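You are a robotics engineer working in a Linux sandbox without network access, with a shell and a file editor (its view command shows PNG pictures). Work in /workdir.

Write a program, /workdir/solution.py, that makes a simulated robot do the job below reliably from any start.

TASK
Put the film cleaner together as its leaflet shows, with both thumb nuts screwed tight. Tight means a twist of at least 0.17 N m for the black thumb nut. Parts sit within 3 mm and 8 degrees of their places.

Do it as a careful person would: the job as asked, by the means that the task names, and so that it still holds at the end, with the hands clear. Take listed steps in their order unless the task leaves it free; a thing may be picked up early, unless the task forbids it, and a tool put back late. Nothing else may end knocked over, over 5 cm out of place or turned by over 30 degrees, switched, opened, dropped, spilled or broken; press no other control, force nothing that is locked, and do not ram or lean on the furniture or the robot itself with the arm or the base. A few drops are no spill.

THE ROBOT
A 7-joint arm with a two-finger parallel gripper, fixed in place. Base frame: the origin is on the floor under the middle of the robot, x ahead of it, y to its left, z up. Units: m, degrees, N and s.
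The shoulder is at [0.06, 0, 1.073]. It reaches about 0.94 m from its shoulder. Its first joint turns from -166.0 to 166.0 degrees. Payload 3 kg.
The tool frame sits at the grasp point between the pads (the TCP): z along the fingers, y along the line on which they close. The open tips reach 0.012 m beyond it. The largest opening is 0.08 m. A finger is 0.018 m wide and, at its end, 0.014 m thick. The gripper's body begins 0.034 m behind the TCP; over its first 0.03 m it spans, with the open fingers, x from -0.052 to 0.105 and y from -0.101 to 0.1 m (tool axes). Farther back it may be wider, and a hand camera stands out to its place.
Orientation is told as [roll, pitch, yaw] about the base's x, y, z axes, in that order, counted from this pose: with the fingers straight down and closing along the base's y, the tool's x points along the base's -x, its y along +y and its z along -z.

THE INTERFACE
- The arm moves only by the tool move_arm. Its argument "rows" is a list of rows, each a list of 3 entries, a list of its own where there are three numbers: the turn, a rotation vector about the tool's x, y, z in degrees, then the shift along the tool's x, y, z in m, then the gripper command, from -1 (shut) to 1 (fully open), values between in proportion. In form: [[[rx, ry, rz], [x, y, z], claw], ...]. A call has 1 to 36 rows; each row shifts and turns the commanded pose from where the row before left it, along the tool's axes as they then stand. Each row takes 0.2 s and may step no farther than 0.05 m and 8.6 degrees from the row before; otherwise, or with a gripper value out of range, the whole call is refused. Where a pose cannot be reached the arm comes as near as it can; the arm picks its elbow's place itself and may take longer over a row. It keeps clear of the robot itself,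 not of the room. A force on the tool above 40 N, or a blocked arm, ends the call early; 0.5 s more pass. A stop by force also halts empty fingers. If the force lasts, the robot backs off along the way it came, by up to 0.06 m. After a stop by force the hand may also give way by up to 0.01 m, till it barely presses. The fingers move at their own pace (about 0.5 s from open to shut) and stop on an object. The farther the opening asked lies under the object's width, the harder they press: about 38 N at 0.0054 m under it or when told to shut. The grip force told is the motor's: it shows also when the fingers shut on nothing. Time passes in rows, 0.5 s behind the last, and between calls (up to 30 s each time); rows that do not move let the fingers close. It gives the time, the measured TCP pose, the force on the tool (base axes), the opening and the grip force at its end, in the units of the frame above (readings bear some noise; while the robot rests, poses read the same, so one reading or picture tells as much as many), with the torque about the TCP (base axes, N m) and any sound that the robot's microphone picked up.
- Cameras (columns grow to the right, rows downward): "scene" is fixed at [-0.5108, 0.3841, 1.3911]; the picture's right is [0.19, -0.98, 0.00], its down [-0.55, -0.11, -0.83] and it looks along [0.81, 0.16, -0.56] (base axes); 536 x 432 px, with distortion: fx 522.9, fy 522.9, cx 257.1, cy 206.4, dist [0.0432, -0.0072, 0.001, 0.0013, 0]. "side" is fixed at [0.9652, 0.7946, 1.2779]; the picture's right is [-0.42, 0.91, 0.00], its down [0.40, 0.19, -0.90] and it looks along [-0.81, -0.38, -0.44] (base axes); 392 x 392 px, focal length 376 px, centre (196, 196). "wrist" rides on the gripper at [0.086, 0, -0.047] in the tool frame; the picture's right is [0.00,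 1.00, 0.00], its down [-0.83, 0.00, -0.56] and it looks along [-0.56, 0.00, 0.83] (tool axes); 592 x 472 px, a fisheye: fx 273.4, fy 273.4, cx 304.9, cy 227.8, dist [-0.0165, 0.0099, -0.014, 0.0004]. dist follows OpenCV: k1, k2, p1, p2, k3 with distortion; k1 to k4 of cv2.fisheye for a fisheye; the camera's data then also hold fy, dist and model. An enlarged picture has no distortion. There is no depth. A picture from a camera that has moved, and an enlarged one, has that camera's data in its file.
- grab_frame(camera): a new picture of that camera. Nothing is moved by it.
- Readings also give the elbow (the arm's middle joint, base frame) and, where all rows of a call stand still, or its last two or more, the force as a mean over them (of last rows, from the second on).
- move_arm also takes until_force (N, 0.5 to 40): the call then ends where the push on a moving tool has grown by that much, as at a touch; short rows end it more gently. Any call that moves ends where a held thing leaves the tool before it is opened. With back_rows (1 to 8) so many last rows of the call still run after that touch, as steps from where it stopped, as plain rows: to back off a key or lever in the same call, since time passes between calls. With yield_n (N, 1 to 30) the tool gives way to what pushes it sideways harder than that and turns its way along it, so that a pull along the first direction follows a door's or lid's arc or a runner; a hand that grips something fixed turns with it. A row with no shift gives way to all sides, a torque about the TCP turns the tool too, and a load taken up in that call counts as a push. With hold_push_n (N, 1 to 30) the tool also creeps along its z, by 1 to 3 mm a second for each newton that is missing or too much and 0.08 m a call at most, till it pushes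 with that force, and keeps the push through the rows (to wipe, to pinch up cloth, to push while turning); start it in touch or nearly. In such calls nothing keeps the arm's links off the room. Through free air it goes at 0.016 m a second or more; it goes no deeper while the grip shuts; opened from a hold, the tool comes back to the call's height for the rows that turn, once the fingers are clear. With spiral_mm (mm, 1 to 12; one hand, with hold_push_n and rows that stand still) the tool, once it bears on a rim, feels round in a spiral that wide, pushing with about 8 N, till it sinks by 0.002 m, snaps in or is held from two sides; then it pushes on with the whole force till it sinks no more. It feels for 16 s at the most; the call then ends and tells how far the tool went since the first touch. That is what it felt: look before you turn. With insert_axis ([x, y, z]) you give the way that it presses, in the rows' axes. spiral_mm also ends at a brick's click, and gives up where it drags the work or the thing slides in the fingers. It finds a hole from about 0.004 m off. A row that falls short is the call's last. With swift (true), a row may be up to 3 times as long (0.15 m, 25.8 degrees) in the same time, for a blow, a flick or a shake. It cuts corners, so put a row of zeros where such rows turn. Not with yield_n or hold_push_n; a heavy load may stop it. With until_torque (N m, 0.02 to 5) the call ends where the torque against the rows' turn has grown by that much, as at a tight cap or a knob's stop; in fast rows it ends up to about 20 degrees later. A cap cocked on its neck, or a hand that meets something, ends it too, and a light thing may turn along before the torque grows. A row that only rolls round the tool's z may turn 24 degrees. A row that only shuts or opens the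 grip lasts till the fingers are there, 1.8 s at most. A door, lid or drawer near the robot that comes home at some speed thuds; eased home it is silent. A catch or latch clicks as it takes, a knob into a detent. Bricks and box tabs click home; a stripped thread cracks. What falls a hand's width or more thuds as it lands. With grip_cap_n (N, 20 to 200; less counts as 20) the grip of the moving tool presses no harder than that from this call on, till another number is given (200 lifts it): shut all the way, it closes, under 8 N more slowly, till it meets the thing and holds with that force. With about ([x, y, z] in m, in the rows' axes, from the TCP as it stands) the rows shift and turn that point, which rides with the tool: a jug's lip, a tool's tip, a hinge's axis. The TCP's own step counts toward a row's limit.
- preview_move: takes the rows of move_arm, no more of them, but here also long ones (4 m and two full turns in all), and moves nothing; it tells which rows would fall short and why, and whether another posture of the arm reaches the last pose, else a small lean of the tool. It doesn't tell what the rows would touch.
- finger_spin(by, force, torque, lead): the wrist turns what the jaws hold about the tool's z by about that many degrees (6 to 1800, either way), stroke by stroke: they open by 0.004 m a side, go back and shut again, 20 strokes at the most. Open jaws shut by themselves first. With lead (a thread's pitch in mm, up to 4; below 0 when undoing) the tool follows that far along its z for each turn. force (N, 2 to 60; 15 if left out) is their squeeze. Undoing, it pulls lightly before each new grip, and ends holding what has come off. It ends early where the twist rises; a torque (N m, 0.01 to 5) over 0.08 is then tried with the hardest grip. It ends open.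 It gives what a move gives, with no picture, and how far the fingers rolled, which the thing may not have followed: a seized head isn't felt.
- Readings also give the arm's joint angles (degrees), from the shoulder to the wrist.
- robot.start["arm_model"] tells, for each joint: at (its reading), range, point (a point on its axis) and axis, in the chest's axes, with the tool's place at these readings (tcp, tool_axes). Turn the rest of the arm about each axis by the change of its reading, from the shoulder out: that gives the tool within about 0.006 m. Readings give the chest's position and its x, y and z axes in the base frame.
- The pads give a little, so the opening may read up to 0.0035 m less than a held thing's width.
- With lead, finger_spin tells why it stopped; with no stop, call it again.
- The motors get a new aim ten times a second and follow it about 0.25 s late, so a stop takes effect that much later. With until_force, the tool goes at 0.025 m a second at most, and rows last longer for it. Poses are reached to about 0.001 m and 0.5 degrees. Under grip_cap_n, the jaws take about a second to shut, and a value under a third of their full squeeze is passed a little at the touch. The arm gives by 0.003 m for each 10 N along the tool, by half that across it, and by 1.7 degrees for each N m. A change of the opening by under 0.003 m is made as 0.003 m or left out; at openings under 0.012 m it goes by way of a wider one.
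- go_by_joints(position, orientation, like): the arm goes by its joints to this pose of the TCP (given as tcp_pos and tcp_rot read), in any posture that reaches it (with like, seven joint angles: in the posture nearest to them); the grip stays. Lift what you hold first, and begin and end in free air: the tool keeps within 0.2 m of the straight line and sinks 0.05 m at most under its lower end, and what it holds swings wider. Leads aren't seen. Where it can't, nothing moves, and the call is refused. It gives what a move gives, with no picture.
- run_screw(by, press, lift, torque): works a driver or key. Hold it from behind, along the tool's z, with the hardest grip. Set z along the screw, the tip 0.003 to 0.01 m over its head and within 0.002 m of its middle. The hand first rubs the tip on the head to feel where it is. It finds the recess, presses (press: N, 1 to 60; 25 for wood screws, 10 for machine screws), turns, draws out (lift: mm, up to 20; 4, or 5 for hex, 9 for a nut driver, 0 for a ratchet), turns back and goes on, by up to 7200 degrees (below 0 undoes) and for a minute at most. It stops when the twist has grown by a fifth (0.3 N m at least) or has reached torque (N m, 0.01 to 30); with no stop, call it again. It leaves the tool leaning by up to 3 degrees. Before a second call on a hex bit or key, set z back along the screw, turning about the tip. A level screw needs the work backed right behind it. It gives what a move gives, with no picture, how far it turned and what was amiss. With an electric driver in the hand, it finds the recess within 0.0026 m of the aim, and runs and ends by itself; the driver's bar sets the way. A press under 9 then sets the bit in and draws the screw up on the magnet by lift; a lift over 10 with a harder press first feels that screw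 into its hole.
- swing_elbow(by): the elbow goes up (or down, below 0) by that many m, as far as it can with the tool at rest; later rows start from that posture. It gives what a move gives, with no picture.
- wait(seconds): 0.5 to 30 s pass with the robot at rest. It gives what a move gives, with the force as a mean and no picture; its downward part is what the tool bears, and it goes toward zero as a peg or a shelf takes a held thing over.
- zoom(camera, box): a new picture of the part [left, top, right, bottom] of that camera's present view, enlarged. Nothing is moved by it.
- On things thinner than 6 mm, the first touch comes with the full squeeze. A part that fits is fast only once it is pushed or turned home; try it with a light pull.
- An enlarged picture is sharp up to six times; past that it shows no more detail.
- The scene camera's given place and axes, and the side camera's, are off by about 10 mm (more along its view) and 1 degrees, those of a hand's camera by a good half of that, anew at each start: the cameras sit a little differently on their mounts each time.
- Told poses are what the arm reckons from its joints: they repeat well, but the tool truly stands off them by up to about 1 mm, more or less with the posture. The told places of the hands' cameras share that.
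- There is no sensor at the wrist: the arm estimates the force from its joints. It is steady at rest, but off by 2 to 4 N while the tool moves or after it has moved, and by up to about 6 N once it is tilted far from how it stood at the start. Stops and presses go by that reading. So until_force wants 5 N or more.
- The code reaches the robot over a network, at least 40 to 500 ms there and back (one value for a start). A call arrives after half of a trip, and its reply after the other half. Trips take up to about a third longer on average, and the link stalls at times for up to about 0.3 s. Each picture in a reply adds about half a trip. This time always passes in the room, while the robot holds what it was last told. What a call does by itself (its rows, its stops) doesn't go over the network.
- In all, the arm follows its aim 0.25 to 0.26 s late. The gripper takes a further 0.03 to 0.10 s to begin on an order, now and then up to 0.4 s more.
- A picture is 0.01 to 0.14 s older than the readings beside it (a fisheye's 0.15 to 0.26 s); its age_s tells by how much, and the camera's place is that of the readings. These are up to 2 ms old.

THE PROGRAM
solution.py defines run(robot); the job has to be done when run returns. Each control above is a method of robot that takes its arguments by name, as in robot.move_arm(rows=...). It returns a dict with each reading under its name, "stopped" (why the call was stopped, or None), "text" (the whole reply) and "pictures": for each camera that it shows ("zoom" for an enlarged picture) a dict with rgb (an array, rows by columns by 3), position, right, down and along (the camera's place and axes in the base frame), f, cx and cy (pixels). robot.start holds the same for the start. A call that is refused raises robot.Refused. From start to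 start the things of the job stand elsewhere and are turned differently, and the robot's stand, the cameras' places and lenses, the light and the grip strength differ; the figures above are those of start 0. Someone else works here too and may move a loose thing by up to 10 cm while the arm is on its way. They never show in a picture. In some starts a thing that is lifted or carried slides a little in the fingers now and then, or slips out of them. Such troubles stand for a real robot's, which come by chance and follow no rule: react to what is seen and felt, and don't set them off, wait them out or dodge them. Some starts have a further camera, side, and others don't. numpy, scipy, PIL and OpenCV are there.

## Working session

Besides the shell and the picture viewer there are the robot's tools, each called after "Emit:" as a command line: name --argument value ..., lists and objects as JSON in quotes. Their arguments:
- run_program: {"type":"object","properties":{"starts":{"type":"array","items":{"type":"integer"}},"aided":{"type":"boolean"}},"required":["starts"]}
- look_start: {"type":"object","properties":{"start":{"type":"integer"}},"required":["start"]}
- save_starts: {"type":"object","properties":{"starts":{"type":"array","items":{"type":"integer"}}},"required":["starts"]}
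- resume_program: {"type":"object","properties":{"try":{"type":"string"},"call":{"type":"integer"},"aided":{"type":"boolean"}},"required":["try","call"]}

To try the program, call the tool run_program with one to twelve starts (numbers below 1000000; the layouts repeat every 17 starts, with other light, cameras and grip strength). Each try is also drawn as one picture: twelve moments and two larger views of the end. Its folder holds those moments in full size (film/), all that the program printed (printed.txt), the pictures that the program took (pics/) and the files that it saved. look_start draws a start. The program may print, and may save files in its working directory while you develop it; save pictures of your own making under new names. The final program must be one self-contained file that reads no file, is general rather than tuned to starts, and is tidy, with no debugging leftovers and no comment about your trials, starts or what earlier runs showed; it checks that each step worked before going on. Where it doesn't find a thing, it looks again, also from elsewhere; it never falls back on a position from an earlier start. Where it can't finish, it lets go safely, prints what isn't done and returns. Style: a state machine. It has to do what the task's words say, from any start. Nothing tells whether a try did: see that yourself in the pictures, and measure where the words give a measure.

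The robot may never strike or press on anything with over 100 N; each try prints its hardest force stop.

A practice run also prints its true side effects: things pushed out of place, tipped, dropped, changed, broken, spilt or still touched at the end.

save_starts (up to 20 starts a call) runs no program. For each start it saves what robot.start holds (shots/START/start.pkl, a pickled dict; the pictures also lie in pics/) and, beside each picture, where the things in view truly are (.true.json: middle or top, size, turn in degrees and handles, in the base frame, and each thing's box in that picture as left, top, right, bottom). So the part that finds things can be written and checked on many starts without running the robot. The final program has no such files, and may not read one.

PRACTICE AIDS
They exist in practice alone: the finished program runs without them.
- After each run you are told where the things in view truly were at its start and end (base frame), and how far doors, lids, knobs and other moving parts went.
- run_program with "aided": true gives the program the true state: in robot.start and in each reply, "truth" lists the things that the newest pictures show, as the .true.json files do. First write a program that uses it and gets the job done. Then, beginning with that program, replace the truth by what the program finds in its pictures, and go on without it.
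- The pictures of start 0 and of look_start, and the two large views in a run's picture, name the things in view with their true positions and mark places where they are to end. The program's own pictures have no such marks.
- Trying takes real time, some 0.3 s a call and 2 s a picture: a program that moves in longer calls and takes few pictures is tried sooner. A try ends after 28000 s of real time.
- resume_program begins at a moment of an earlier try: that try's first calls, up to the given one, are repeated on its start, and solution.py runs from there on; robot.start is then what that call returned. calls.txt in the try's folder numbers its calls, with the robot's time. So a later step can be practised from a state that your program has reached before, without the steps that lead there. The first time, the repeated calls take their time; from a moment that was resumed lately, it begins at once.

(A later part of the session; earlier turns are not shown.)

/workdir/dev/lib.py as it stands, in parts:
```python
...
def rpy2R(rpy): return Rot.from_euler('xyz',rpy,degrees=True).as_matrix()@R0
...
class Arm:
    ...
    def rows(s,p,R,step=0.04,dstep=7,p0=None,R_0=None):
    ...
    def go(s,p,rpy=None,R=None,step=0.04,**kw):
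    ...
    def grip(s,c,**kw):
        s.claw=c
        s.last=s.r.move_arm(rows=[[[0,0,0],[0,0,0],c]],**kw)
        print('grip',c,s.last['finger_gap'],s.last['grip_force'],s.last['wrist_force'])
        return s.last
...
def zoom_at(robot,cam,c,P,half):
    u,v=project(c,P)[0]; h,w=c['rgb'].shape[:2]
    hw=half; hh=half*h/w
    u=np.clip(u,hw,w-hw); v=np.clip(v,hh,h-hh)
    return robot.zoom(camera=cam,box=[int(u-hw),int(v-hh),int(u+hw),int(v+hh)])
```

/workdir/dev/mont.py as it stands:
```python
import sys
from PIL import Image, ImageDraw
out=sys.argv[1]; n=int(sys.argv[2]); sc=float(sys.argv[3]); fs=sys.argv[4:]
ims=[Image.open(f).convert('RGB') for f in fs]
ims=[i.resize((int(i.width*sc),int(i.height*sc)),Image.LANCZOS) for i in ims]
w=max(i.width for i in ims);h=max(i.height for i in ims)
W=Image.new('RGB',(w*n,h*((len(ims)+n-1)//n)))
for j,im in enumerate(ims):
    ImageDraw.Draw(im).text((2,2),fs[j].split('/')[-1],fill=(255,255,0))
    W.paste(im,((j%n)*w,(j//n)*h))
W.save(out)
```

View /workdir/pics/a.png

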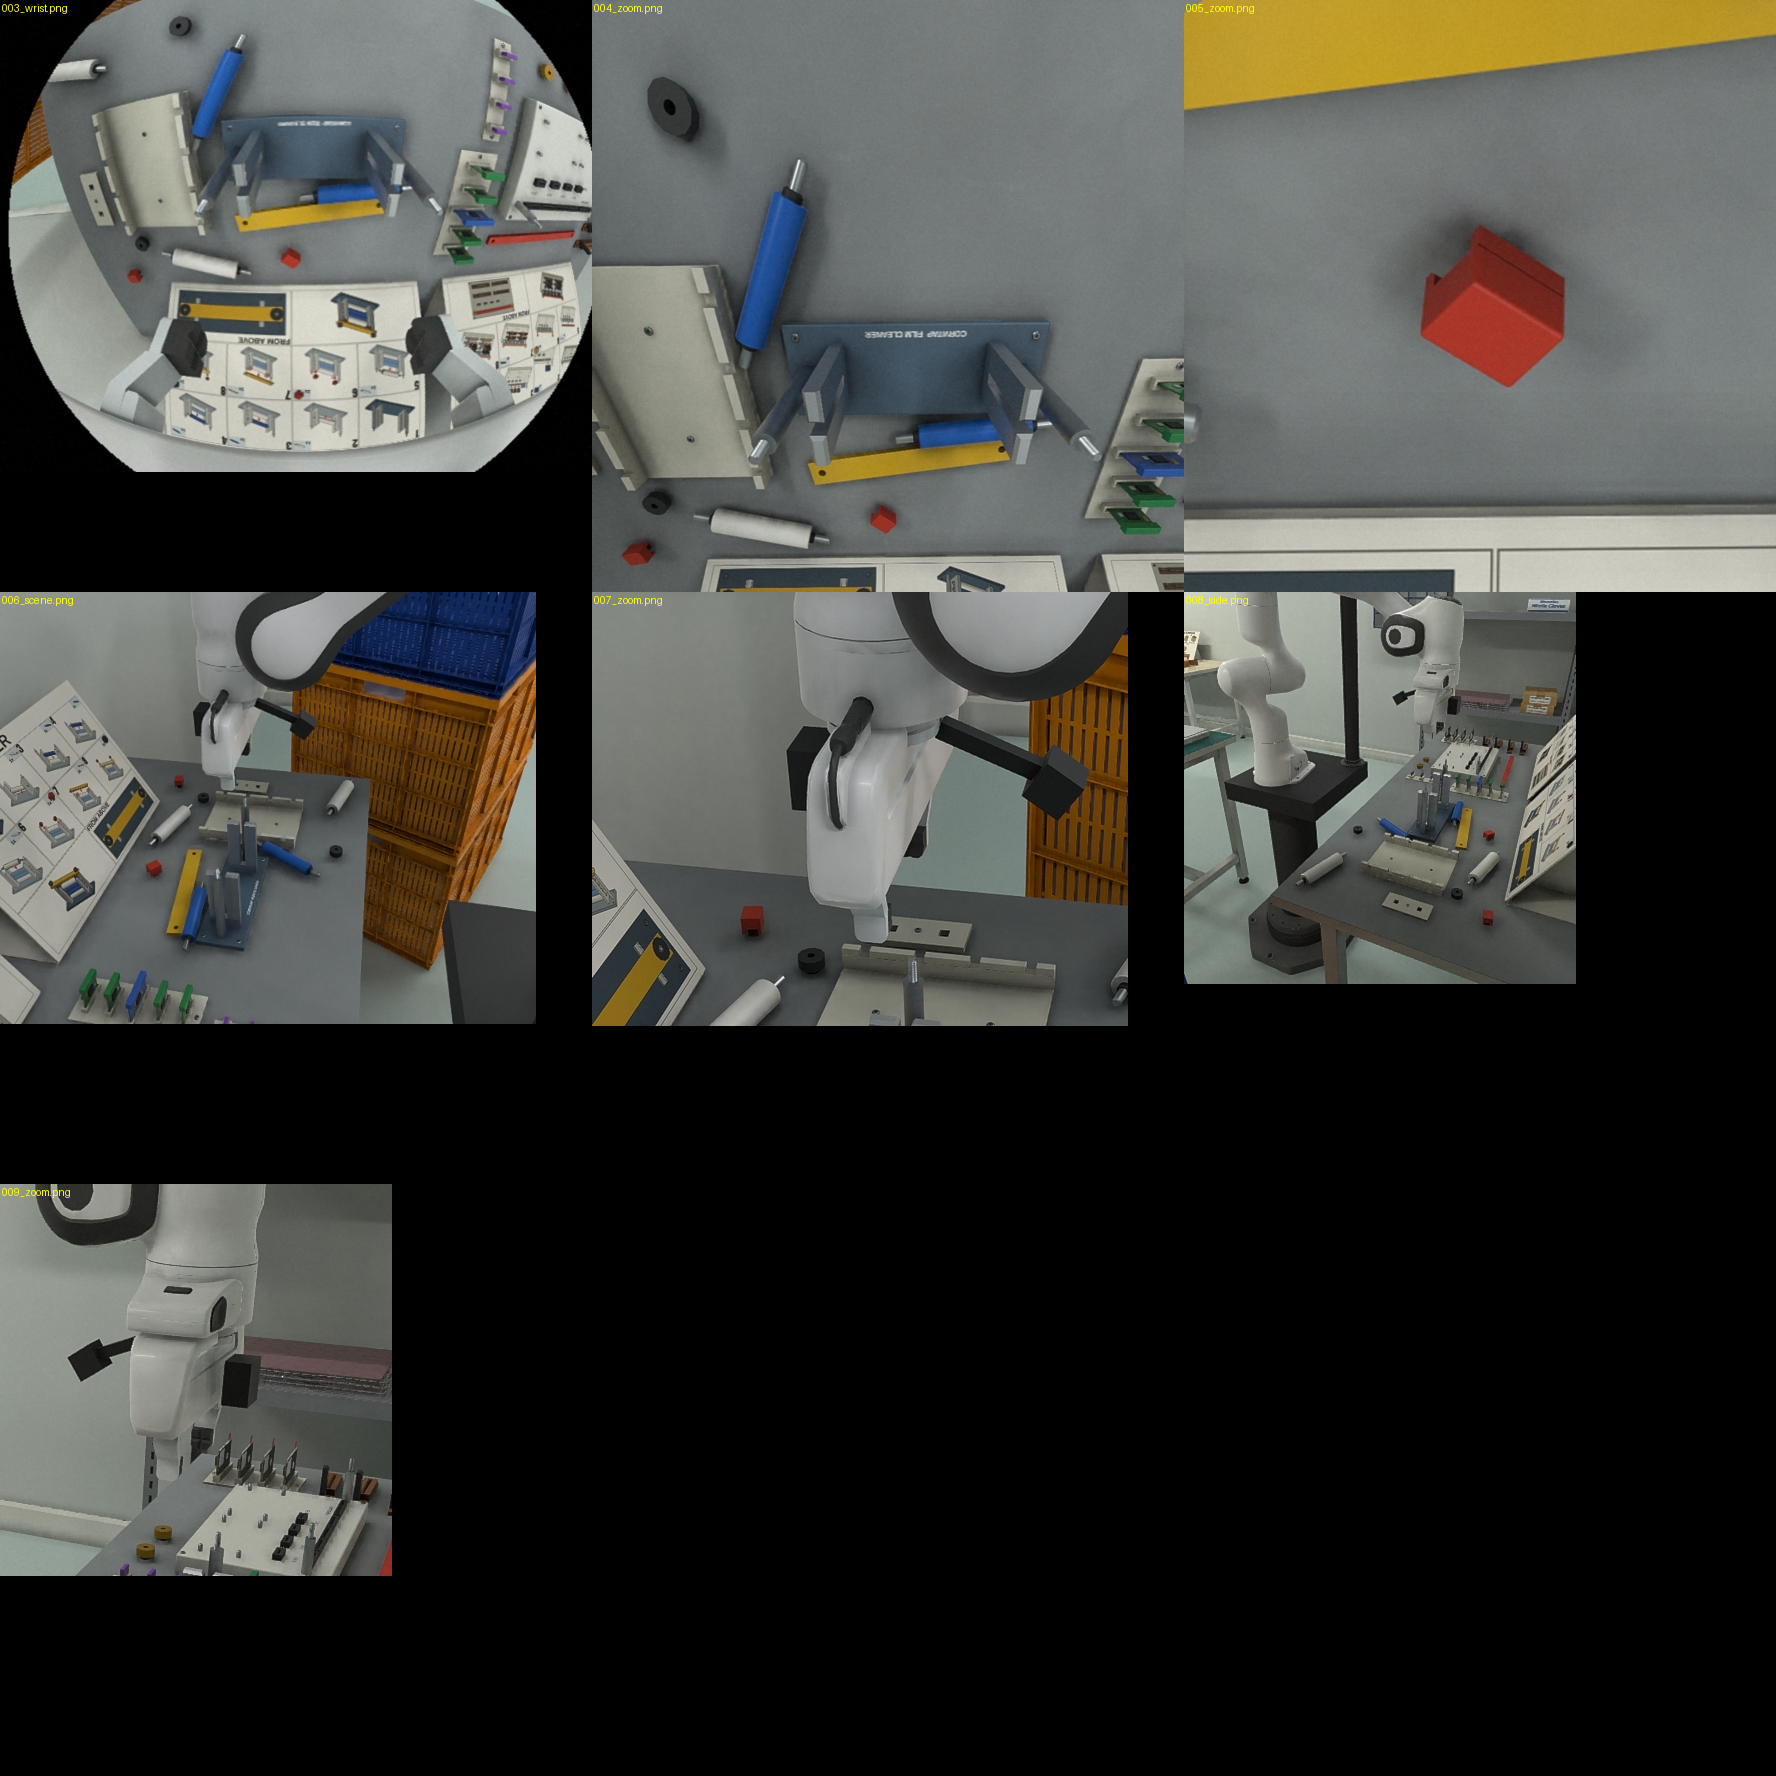

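```bash
cd /workdir; cat > solution.py <<'EOF'
import sys; sys.path.insert(0,'/workdir/dev')
from lib import *
def run(robot):
    a=Arm(robot)
    def snap():
        robot.wait(seconds=0.5)
        return robot.grab_frame(camera='wrist')['pictures']['wrist']
    a.go([0.15,0.5,1.08],[0,0,60])
    a.go([0.11,0.68,1.0],[0,0,90])
    w=snap()
    a.go([0.11,0.68,1.0],[0,-15,90])
    w=snap()
    for b in ([180,160,300,280],[290,160,410,280],[180,250,300,370],[290,250,410,370]):
        robot.zoom(camera='wrist',box=b)
    F=np.array([0.11,0.55,0.85])
    for yaw,off,z in ((90,[0,0,0],0.93),(90,[0,-0.08,0],0.92),(0,[0,0,0],0.93),(180,[0,0,0],0.93),(45,[0,-0.03,0],0.93),(135,[0,-0.03,0],0.93),(-45,[0,0,0],0.93)):
        p=F+off;p[2]=z
        if yaw==180 or yaw==-45: a.go(p,[0,0,60])
        a.go(p,[0,0,yaw])
        w=snap()
        for dx in (-0.075,0.075):
            zoom_at(robot,'wrist',w,F+[dx,0,0],70)
EOF
```

```text
(no output)
```

Emit:
run_program --starts '[0]'

```text
start 0: the program ran to its end; ended at 44 s after 48 calls; force stops 0; side effects: none; picture: runs/004_start0/film.png
truly, at the start (base frame, m): white adhesive roll middle [0.416, 0.41, 0.753], turned 164.0 degrees; blue tacky roll middle [0.205, 0.491, 0.751], turned 61.0 degrees; blue tacky roll middle [0.046, 0.614, 0.751], turned -174.0 degrees; white adhesive roll middle [0.262, 0.729, 0.753], turned 165.0 degrees; red pressure block middle [0.132, 0.715, 0.752], turned -130.0 degrees; red pressure block middle [0.411, 0.763, 0.752], turned -79.0 degrees; yellow bridge middle [0.103, 0.648, 0.744], turned 8.0 degrees; black thumb nut middle [0.242, 0.405, 0.747], turned -66.0 degrees; black thumb nut middle [0.367, 0.695, 0.747], turned 90.0 degrees
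truly, at the end (base frame, m): white adhesive roll middle [0.416, 0.41, 0.753], turned 164.0 degrees; blue tacky roll middle [0.205, 0.491, 0.751], turned 61.0 degrees; blue tacky roll middle [0.046, 0.614, 0.751], turned -174.0 degrees; white adhesive roll middle [0.262, 0.729, 0.753], turned 165.0 degrees; red pressure block middle [0.132, 0.715, 0.752], turned -130.0 degrees; red pressure block middle [0.411, 0.763, 0.752], turned -79.0 degrees; yellow bridge middle [0.103, 0.648, 0.744], turned 8.0 degrees; black thumb nut middle [0.242, 0.405, 0.747], turned -66.0 degrees; black thumb nut middle [0.367, 0.695, 0.747], turned 90.0 degrees; green driver card middle [-0.122, 0.571, 0.766], turned 0.0 degrees; green driver card middle [-0.122, 0.605, 0.766], turned 0.0 degrees; blue pattern card middle [-0.122, 0.639, 0.766], turned 0.0 degrees; purple blade fuse middle [-0.135, 0.516, 0.755], turned 0.0 degrees; green driver card middle [-0.122, 0.673, 0.766], turned 0.0 degrees; purple blade fuse middle [-0.135, 0.482, 0.755], turned 0.0 degrees; purple blade fuse middle [-0.135, 0.448, 0.755], turned 0.0 degrees
go [0.15 0.5  1.08] [ 0.  0. 60.] -> [0.1495, 0.4999, 1.0805] [0.1, 0.1, 60.2] [0.5, 1.8, -1.8] 0.08 None []
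go [0.11 0.68 1.  ] [ 0.  0. 90.] -> [0.1115, 0.6799, 0.9999] [0.0, 0.2, 90.0] [-0.6, 0.4, -0.2] 0.08 None []
go [0.11 0.68 1.  ] [  0. -15.  90.] -> [0.11, 0.6794, 0.9998] [-0.1, -15.3, 89.7] [-0.4, 1.9, -1.0] 0.08 None []
go [0.11 0.55 0.93] [ 0.  0. 90.] -> [0.1108, 0.5505, 0.9299] [-0.1, -0.3, 90.2] [-0.4, 0.9, 0.1] 0.08 None []
go [0.11 0.47 0.92] [ 0.  0. 90.] -> [0.1089, 0.47, 0.9205] [-0.1, 0.1, 89.8] [-1.3, 3.0, -0.5] 0.08 None []
go [0.11 0.55 0.93] [0. 0. 0.] -> [0.1099, 0.5503, 0.9294] [-0.2, 0.2, 0.1] [-1.0, -0.1, -0.9] 0.08 None []
go [0.11 0.55 0.93] [ 0.  0. 60.] -> [0.1102, 0.5504, 0.9302] [-0.2, 0.1, 60.1] [0.4, -0.4, 0.8] 0.08 None []
go [0.11 0.55 0.93] [  0.   0. 180.] -> [0.1103, 0.5503, 0.9302] [-0.3, 0.0, 180.0] [-0.3, 1.0, -1.3] 0.08 None []
go [0.11 0.52 0.93] [ 0.  0. 45.] -> [0.1105, 0.52, 0.9307] [-0.1, 0.2, 44.9] [-0.9, 1.8, -1.2] 0.08 None []
go [0.11 0.52 0.93] [  0.   0. 135.] -> [0.1104, 0.5195, 0.9285] [-0.1, 0.3, 135.4] [-0.6, 2.4, -1.4] 0.08 None []
go [0.11 0.55 0.93] [ 0.  0. 60.] -> [0.1092, 0.551, 0.9304] [0.2, 0.0, 59.6] [-2.4, 0.1, -1.6] 0.08 None []
go [0.11 0.55 0.93] [  0.   0. -45.] -> [0.1114, 0.5491, 0.9302] [0.0, 0.5, -45.0] [-3.1, 0.4, -2.0] 0.08 None []
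```

```bash
cd /workdir; ls runs/004_start0/pics/*.png | xargs -n1 basename | tr '\n' ' '; P=runs/004_start0/pics; python3 dev/mont.py pics/a.png 2 1 $P/008_zoom.png $P/009_zoom.png $P/010_zoom.png $P/011_zoom.png;  python3 - <<'EOF'
from PIL import Image
Image.open('/workdir/pics/a.png').rotate(180).save('/workdir/pics/a.png')
EOF
```

```text
000_scene.png 000_side.png 000_wrist.png 005_wrist.png 008_wrist.png 009_zoom.png 010_zoom.png 011_zoom.png 012_zoom.png 016_wrist.png 017_zoom.png 018_zoom.png 021_wrist.png 022_zoom.png 023_zoom.png 027_wrist.png 028_zoom.png 029_zoom.png 034_wrist.png 035_zoom.png 036_zoom.png 040_wrist.png 041_zoom.png 042_zoom.png 046_wrist.png 047_zoom.png 048_zoom.png 053_wrist.png 054_zoom.png 055_zoom.png Traceback (most recent call last):
  File "/workdir/dev/mont.py", line 4, in <module>
    ims=[Image.open(f).convert('RGB') for f in fs]
         ~~~~~~~~~~^^^
    fp = builtins.open(filename, "rb")
FileNotFoundError: [Errno 2] No such file or directory: 'runs/004_start0/pics/008_zoom.png'
```

View /workdir/pics/a.png

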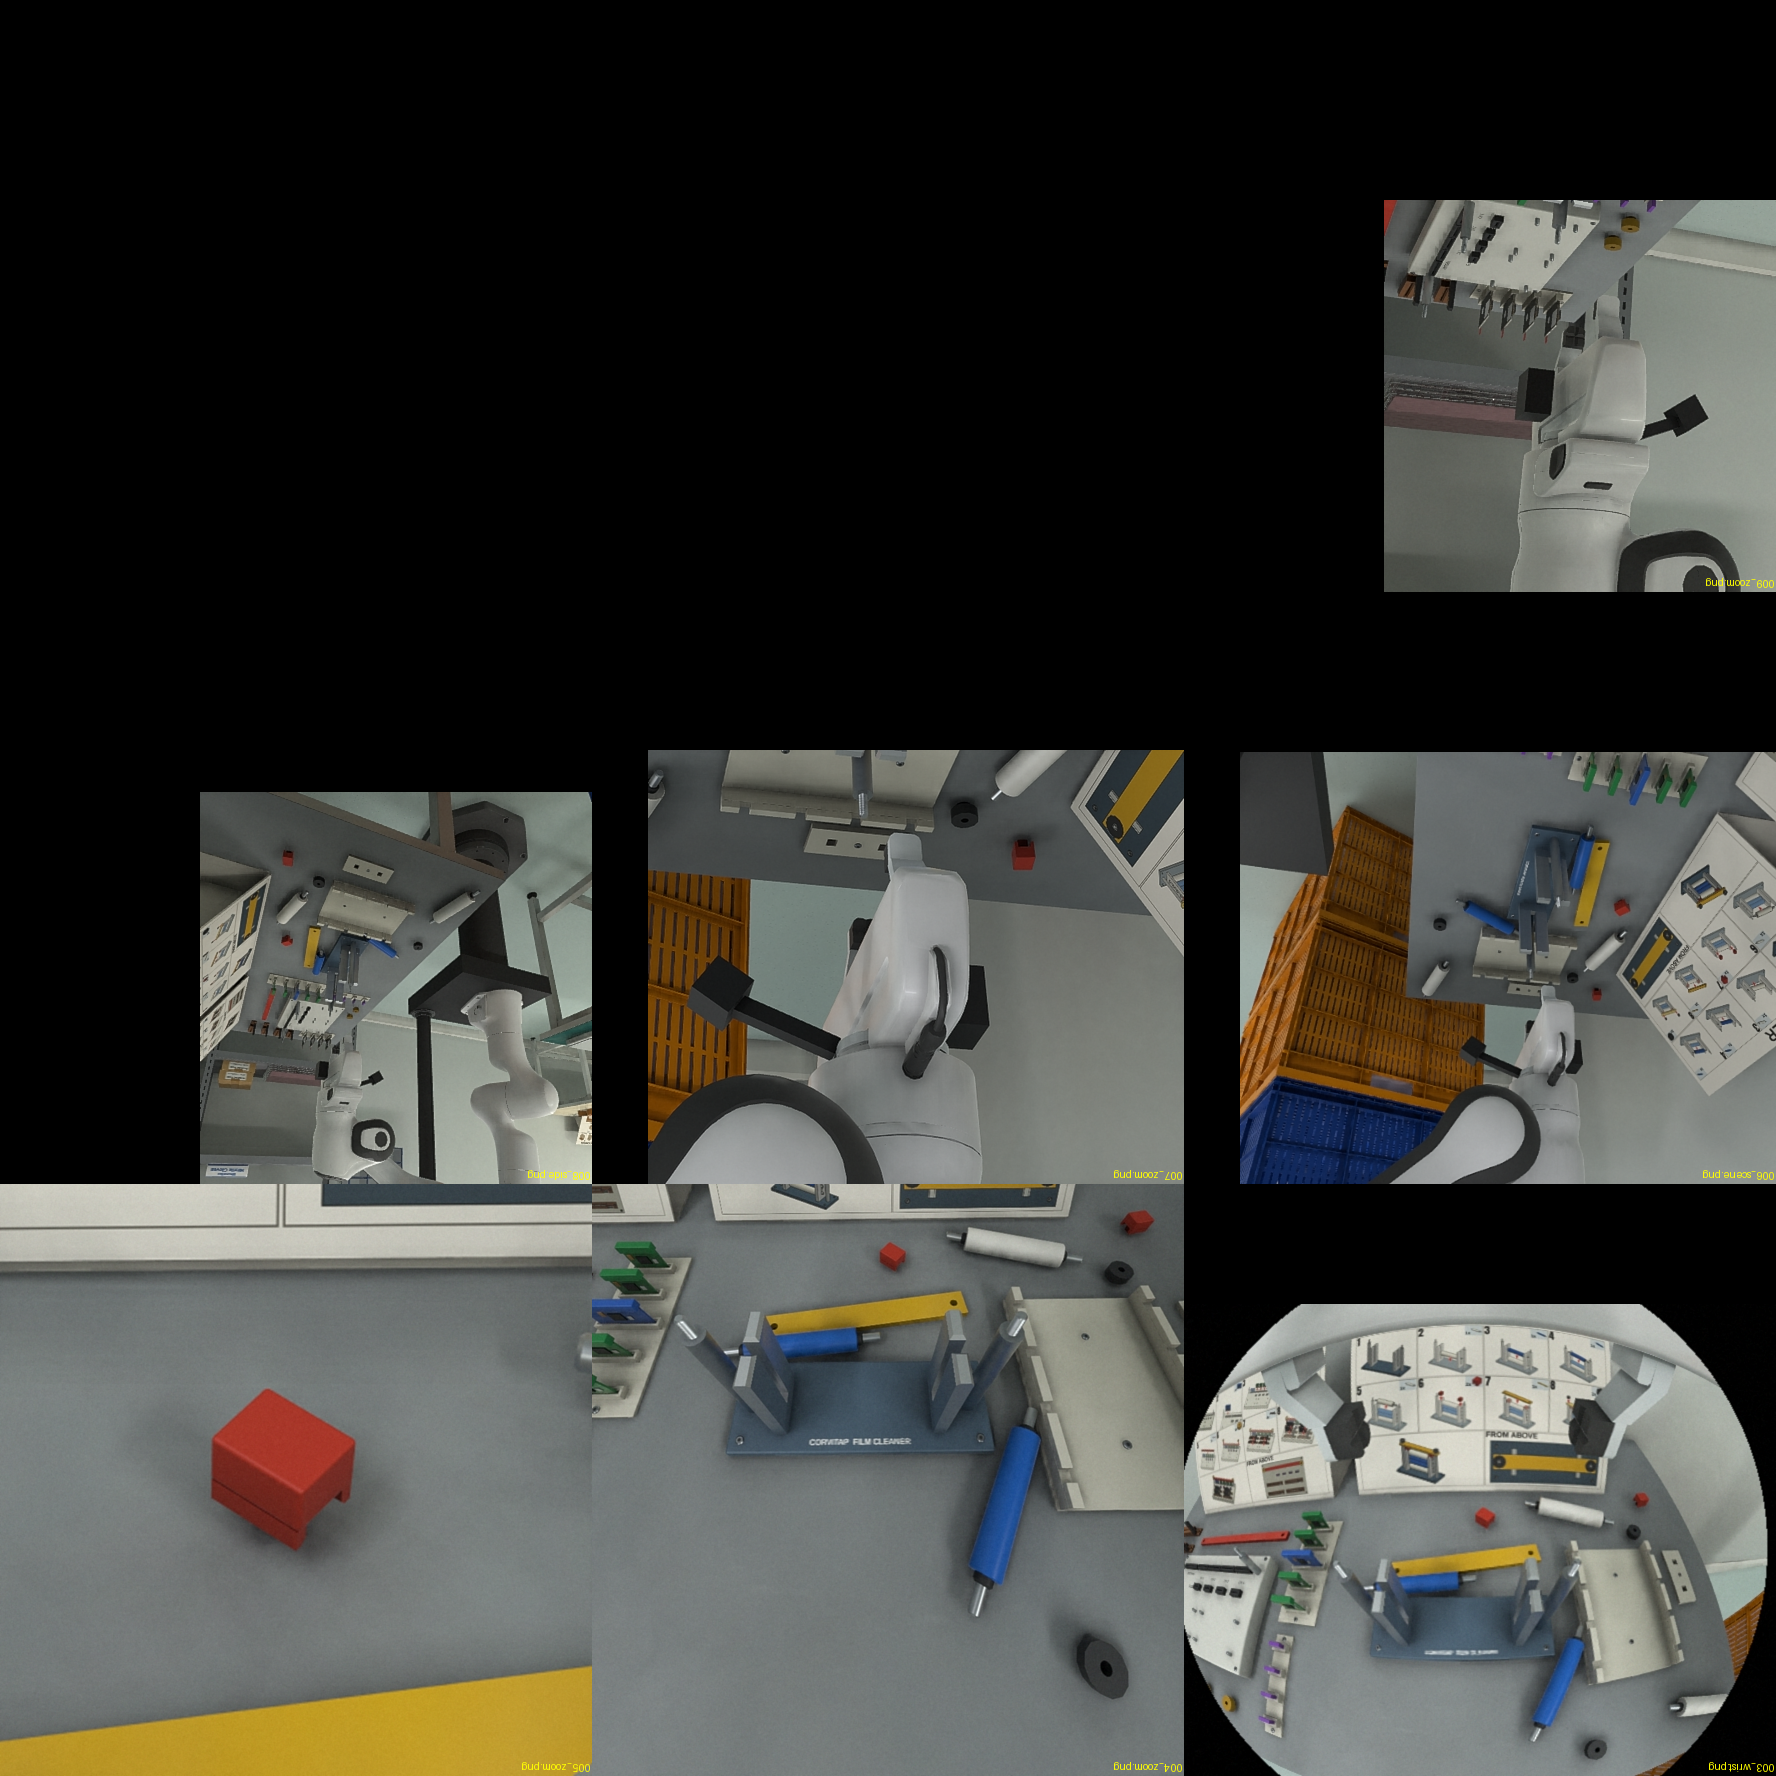

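```bash
cd /workdir; P=runs/004_start0/pics; python3 dev/mont.py pics/a.png 2 1 $P/009_zoom.png $P/010_zoom.png $P/011_zoom.png $P/012_zoom.png &&  python3 - <<'EOF'
from PIL import Image
Image.open('/workdir/pics/a.png').rotate(180).save('/workdir/pics/a.png')
EOF
python3 dev/mont.py pics/b.png 3 1 $P/017_zoom.png $P/018_zoom.png $P/022_zoom.png $P/029_zoom.png $P/028_zoom.png $P/041_zoom.png
```

```text
(no output)
```

View /workdir/pics/a.png

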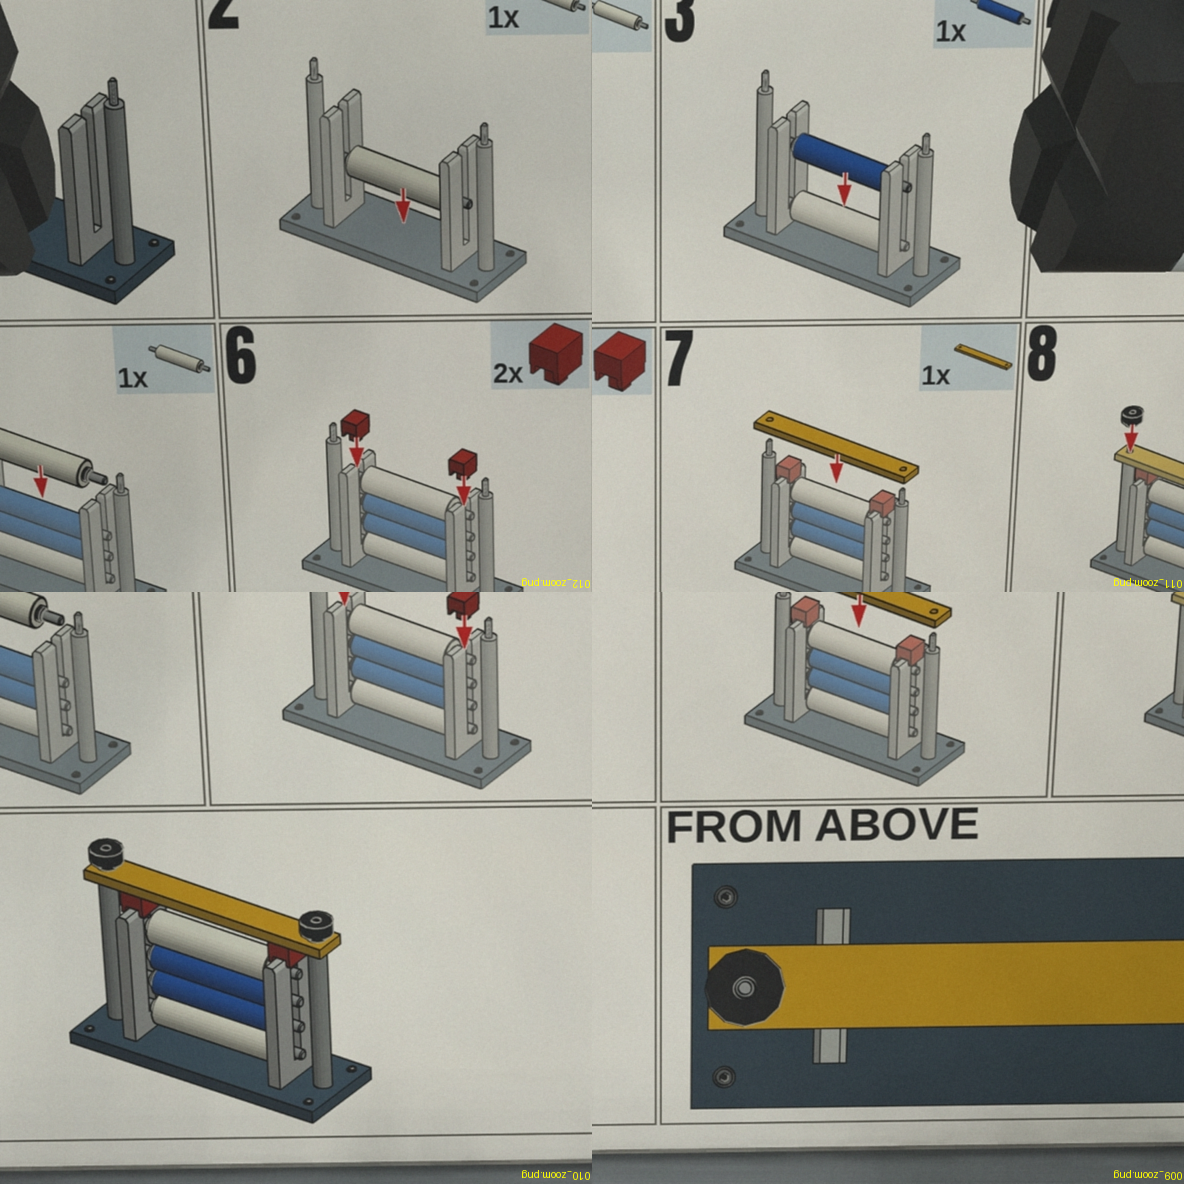

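View /workdir/pics/b.png

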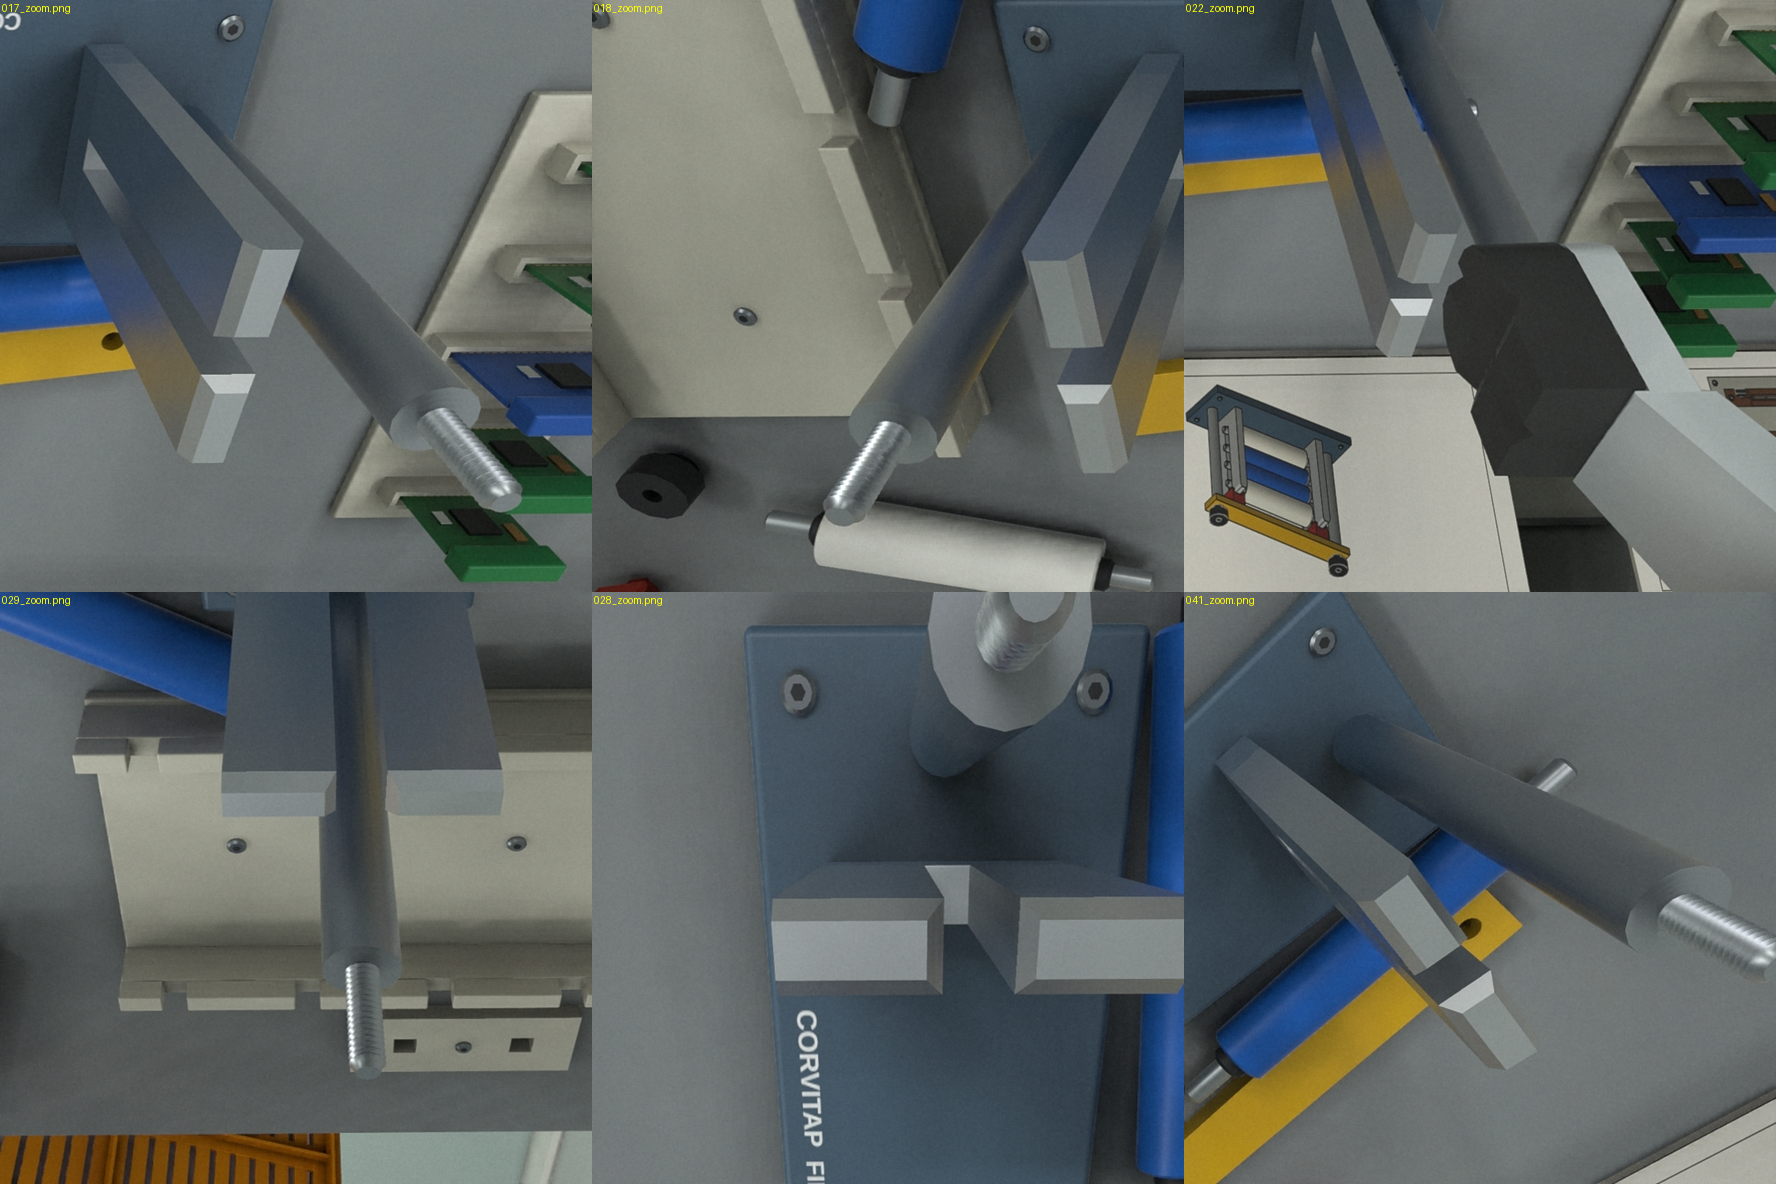

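```bash
cd /workdir; cat > solution.py <<'EOF'
import sys; sys.path.insert(0,'/workdir/dev')
from lib import *
def run(robot):
    a=Arm(robot)
    def snap():
        a.last=robot.wait(seconds=0.5)
        return robot.grab_frame(camera='wrist')['pictures']['wrist']
    def raw(rows,**k):
        a.last=robot.move_arm(rows=rows,**k); print('raw',rows[0],len(rows),a.last['tcp_pos'],a.last['tcp_rot'],a.last['wrist_force'],a.last['finger_gap'],a.last['t'])
    a.go([0.3,0.42,1.05],[0,0,60])
    a.go([0.33,0.42,0.9],[0,0,90])
    Z=[[0,0,0],[0,0,0],1]
    for i in range(3): raw([Z])
    for i in range(5): raw([[[0,0,0],[0.0003,0,0],1]])
    for i in range(5): raw([[[0,0,0],[-0.0003,0,0],1]])
    for i in range(3): raw([[[0,0,0],[0,0.0003,0],1]])
    for i in range(3): raw([[[0,0,0],[0,0,0.0003],1]])
    for i in range(3): raw([[[0.2,0,0],[0,0,0],1]])
    for i in range(4): a.go([0.33,0.42,0.9],[0,0,90])
    for c in (1,0,-0.5,-1):
        a.grip(c); a.last=robot.wait(seconds=0.5); print(a.last['finger_gap'])
        robot.zoom(camera='wrist',box=[160,200,450,470])
    a.grip(1)
    a.go([0.411,0.763,0.9],[0,0,101-90])
    a.go([0.411,0.763,0.9],[0,0,101])
    a.grip(0)
    a.go([0.411,0.763,0.80],[0,0,101])
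    w=snap(); zoom_at(robot,'wrist',w,[0.411,0.763,0.752],50)
    a.go([0.411,0.763,0.767],[0,0,101],step=0.01)
    a.grip(-1,grip_cap_n=20)
    a.go([0.411,0.763,0.85],[0,0,101])
    w=snap(); zoom_at(robot,'wrist',w,a.p+[0,0,-0.01],50)
    a.go([0.35,0.6,1.05],[0,0,101])
    a.go([0.1,0.5,1.15],[0,0,130])
    R=Rot.from_euler('y',100,degrees=True).as_matrix()@rpy2R([0,0,130])
    a.go([0.0,0.5,1.15],R=R)
    robot.wait(seconds=0.5)
    sc=robot.grab_frame(camera='scene')['pictures']['scene']
    zoom_at(robot,'scene',sc,a.p,45)
    R=Rot.from_euler('y',25,degrees=True).as_matrix()@R
    a.go([0.0,0.5,1.15],R=R)
    robot.wait(seconds=0.5)
    zoom_at(robot,'scene',sc,a.p,45)
EOF
```

```text
(no output)
```

Emit:
run_program --starts '[0]' --aided true

```text
start 0: the program ran to its end; ended at 58 s after 63 calls; force stops 0; side effects: none; picture: runs/005_start0/film.png
truly, at the start (base frame, m): white adhesive roll middle [0.416, 0.41, 0.753], turned 164.0 degrees; blue tacky roll middle [0.205, 0.491, 0.751], turned 61.0 degrees; blue tacky roll middle [0.046, 0.614, 0.751], turned -174.0 degrees; white adhesive roll middle [0.262, 0.729, 0.753], turned 165.0 degrees; red pressure block middle [0.132, 0.715, 0.752], turned -130.0 degrees; red pressure block middle [0.411, 0.763, 0.752], turned -79.0 degrees; yellow bridge middle [0.103, 0.648, 0.744], turned 8.0 degrees; black thumb nut middle [0.242, 0.405, 0.747], turned -66.0 degrees; black thumb nut middle [0.367, 0.695, 0.747], turned 90.0 degrees
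truly, at the end (base frame, m): white adhesive roll middle [0.416, 0.41, 0.753], turned 164.0 degrees; blue tacky roll middle [0.205, 0.491, 0.751], turned 61.0 degrees; blue tacky roll middle [0.046, 0.614, 0.751], turned -174.0 degrees; white adhesive roll middle [0.262, 0.729, 0.753], turned 165.0 degrees; red pressure block middle [0.132, 0.715, 0.752], turned -130.0 degrees; red pressure block middle [0.411, 0.763, 0.752], turned -79.0 degrees; yellow bridge middle [0.103, 0.648, 0.744], turned 8.0 degrees; black thumb nut middle [0.242, 0.405, 0.747], turned -66.0 degrees; black thumb nut middle [0.367, 0.695, 0.747], turned 90.0 degrees; green driver card middle [-0.122, 0.571, 0.766], turned 0.0 degrees; green driver card middle [-0.122, 0.605, 0.766], turned 0.0 degrees; purple blade fuse middle [-0.135, 0.516, 0.755], turned 0.0 degrees; purple blade fuse middle [-0.135, 0.482, 0.755], turned 0.0 degrees; blue pattern card middle [-0.122, 0.639, 0.766], turned 0.0 degrees; green driver card middle [-0.122, 0.673, 0.766], turned 0.0 degrees; green driver card middle [-0.122, 0.707, 0.766], turned 0.0 degrees
 -0.3] 0.08 15.4
raw [[0, 0, 0], [0, 0.0003, 0], 1] 1 [0.3298, 0.42, 0.9007] [-0.2, -0.2, 90.1] [-0.4, 0.8, -0.2] 0.08 16.1
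raw [[0, 0, 0], [0, 0, 0.0003], 1] 1 [0.3298, 0.42, 0.9007] [-0.2, -0.2, 90.1] [-0.5, 0.7, -0.4] 0.08 16.9
raw [[0, 0, 0], [0, 0, 0.0003], 1] 1 [0.3293, 0.4211, 0.8997] [-0.2, -0.2, 90.2] [-0.3, 0.3, -0.5] 0.08 17.8
raw [[0, 0, 0], [0, 0, 0.0003], 1] 1 [0.3294, 0.421, 0.8996] [-0.2, -0.2, 90.1] [-0.3, 0.4, -0.5] 0.08 18.6
raw [[0.2, 0, 0], [0, 0, 0], 1] 1 [0.3294, 0.421, 0.8996] [-0.2, -0.2, 90.1] [-0.3, 0.3, -0.5] 0.08 19.3
raw [[0.2, 0, 0], [0, 0, 0], 1] 1 [0.3294, 0.421, 0.8996] [-0.2, -0.2, 90.1] [-0.2, 0.5, -0.5] 0.08 20.1
raw [[0.2, 0, 0], [0, 0, 0], 1] 1 [0.3292, 0.421, 0.8996] [-0.7, -0.3, 90.1] [0.0, 0.2, -0.3] 0.08 20.8
go [0.33 0.42 0.9 ] [ 0.  0. 90.] -> [0.3295, 0.4197, 0.9] [0.1, 0.3, 90.2] [-0.5, 1.1, -0.6] 0.08 None []
go [0.33 0.42 0.9 ] [ 0.  0. 90.] -> [0.3309, 0.4199, 0.8999] [0.2, -0.2, 89.7] [-0.8, 1.1, -1.1] 0.08 None []
go [0.33 0.42 0.9 ] [ 0.  0. 90.] -> [0.3294, 0.4197, 0.8997] [-0.3, -0.3, 90.2] [0.5, 1.0, -1.0] 0.08 None []
go [0.33 0.42 0.9 ] [ 0.  0. 90.] -> [0.3298, 0.4201, 0.9001] [0.1, 0.3, 89.7] [0.0, 0.7, -1.6] 0.08 None []
grip 1 0.08 0.2 [0.1, 0.8, -1.6]
0.08
grip 0 0.04 0.1 [-0.1, 0.7, -1.5]
0.04
grip -0.5 0.0201 0.1 [0.0, 0.7, -1.4]
0.0201
grip -1 0.0 29.1 [0.1, 0.8, -1.6]
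0.0
grip 1 0.08 0.0 [0.1, 0.7, -1.4]
go [0.411 0.763 0.9  ] [ 0.  0. 11.] -> [0.402, 0.7297, 0.8998] [-0.2, 0.0, 18.7] [-0.7, 1.2, -0.1] 0.08 None []
go [0.411 0.763 0.9  ] [  0.   0. 101.] -> [0.4019, 0.7301, 0.9] [-0.1, 0.0, 25.6] [-2.3, 0.0, -0.6] 0.08 None []
grip 0 0.04 0.1 [-2.3, 0.1, -0.7]
go [0.411 0.763 0.8  ] [  0.   0. 101.] -> [0.4016, 0.7307, 0.8903] [-0.1, 0.0, 32.4] [-0.7, 2.0, 0.4] 0.04 None []
go [0.411 0.763 0.767] [  0.   0. 101.] -> [0.402, 0.7313, 0.8815] [0.0, -0.1, 37.8] [-0.5, 2.3, -1.3] 0.04 None []
grip -1 0.0 22.1 [-0.4, 2.3, -1.4]
go [0.411 0.763 0.85 ] [  0.   0. 101.] -> [0.4014, 0.7326, 0.8779] [0.1, -0.2, 44.4] [-1.6, 1.2, -1.3] 0.0 None []
go [0.35 0.6  1.05] [  0.   0. 101.] -> [0.3501, 0.5999, 1.0503] [0.1, 0.1, 101.1] [-0.5, 1.1, -2.8] 0.0 None []
go [0.1  0.5  1.15] [  0.   0. 130.] -> [0.0993, 0.4996, 1.1491] [-0.4, -0.2, 130.0] [1.3, 1.7, -1.5] 0.0 None []
go [0.   0.5  1.15] [103.  -39.3  81.7] -> [0.0004, 0.5009, 1.1495] [102.7, -39.0, 82.0] [0.6, 3.2, -0.1] 0.0 None []
go [0.   0.5  1.15] [132.4 -31.8  64.3] -> [0.0009, 0.4998, 1.1498] [133.0, -32.0, 63.5] [1.0, 0.1, -1.0] 0.0 None []
```

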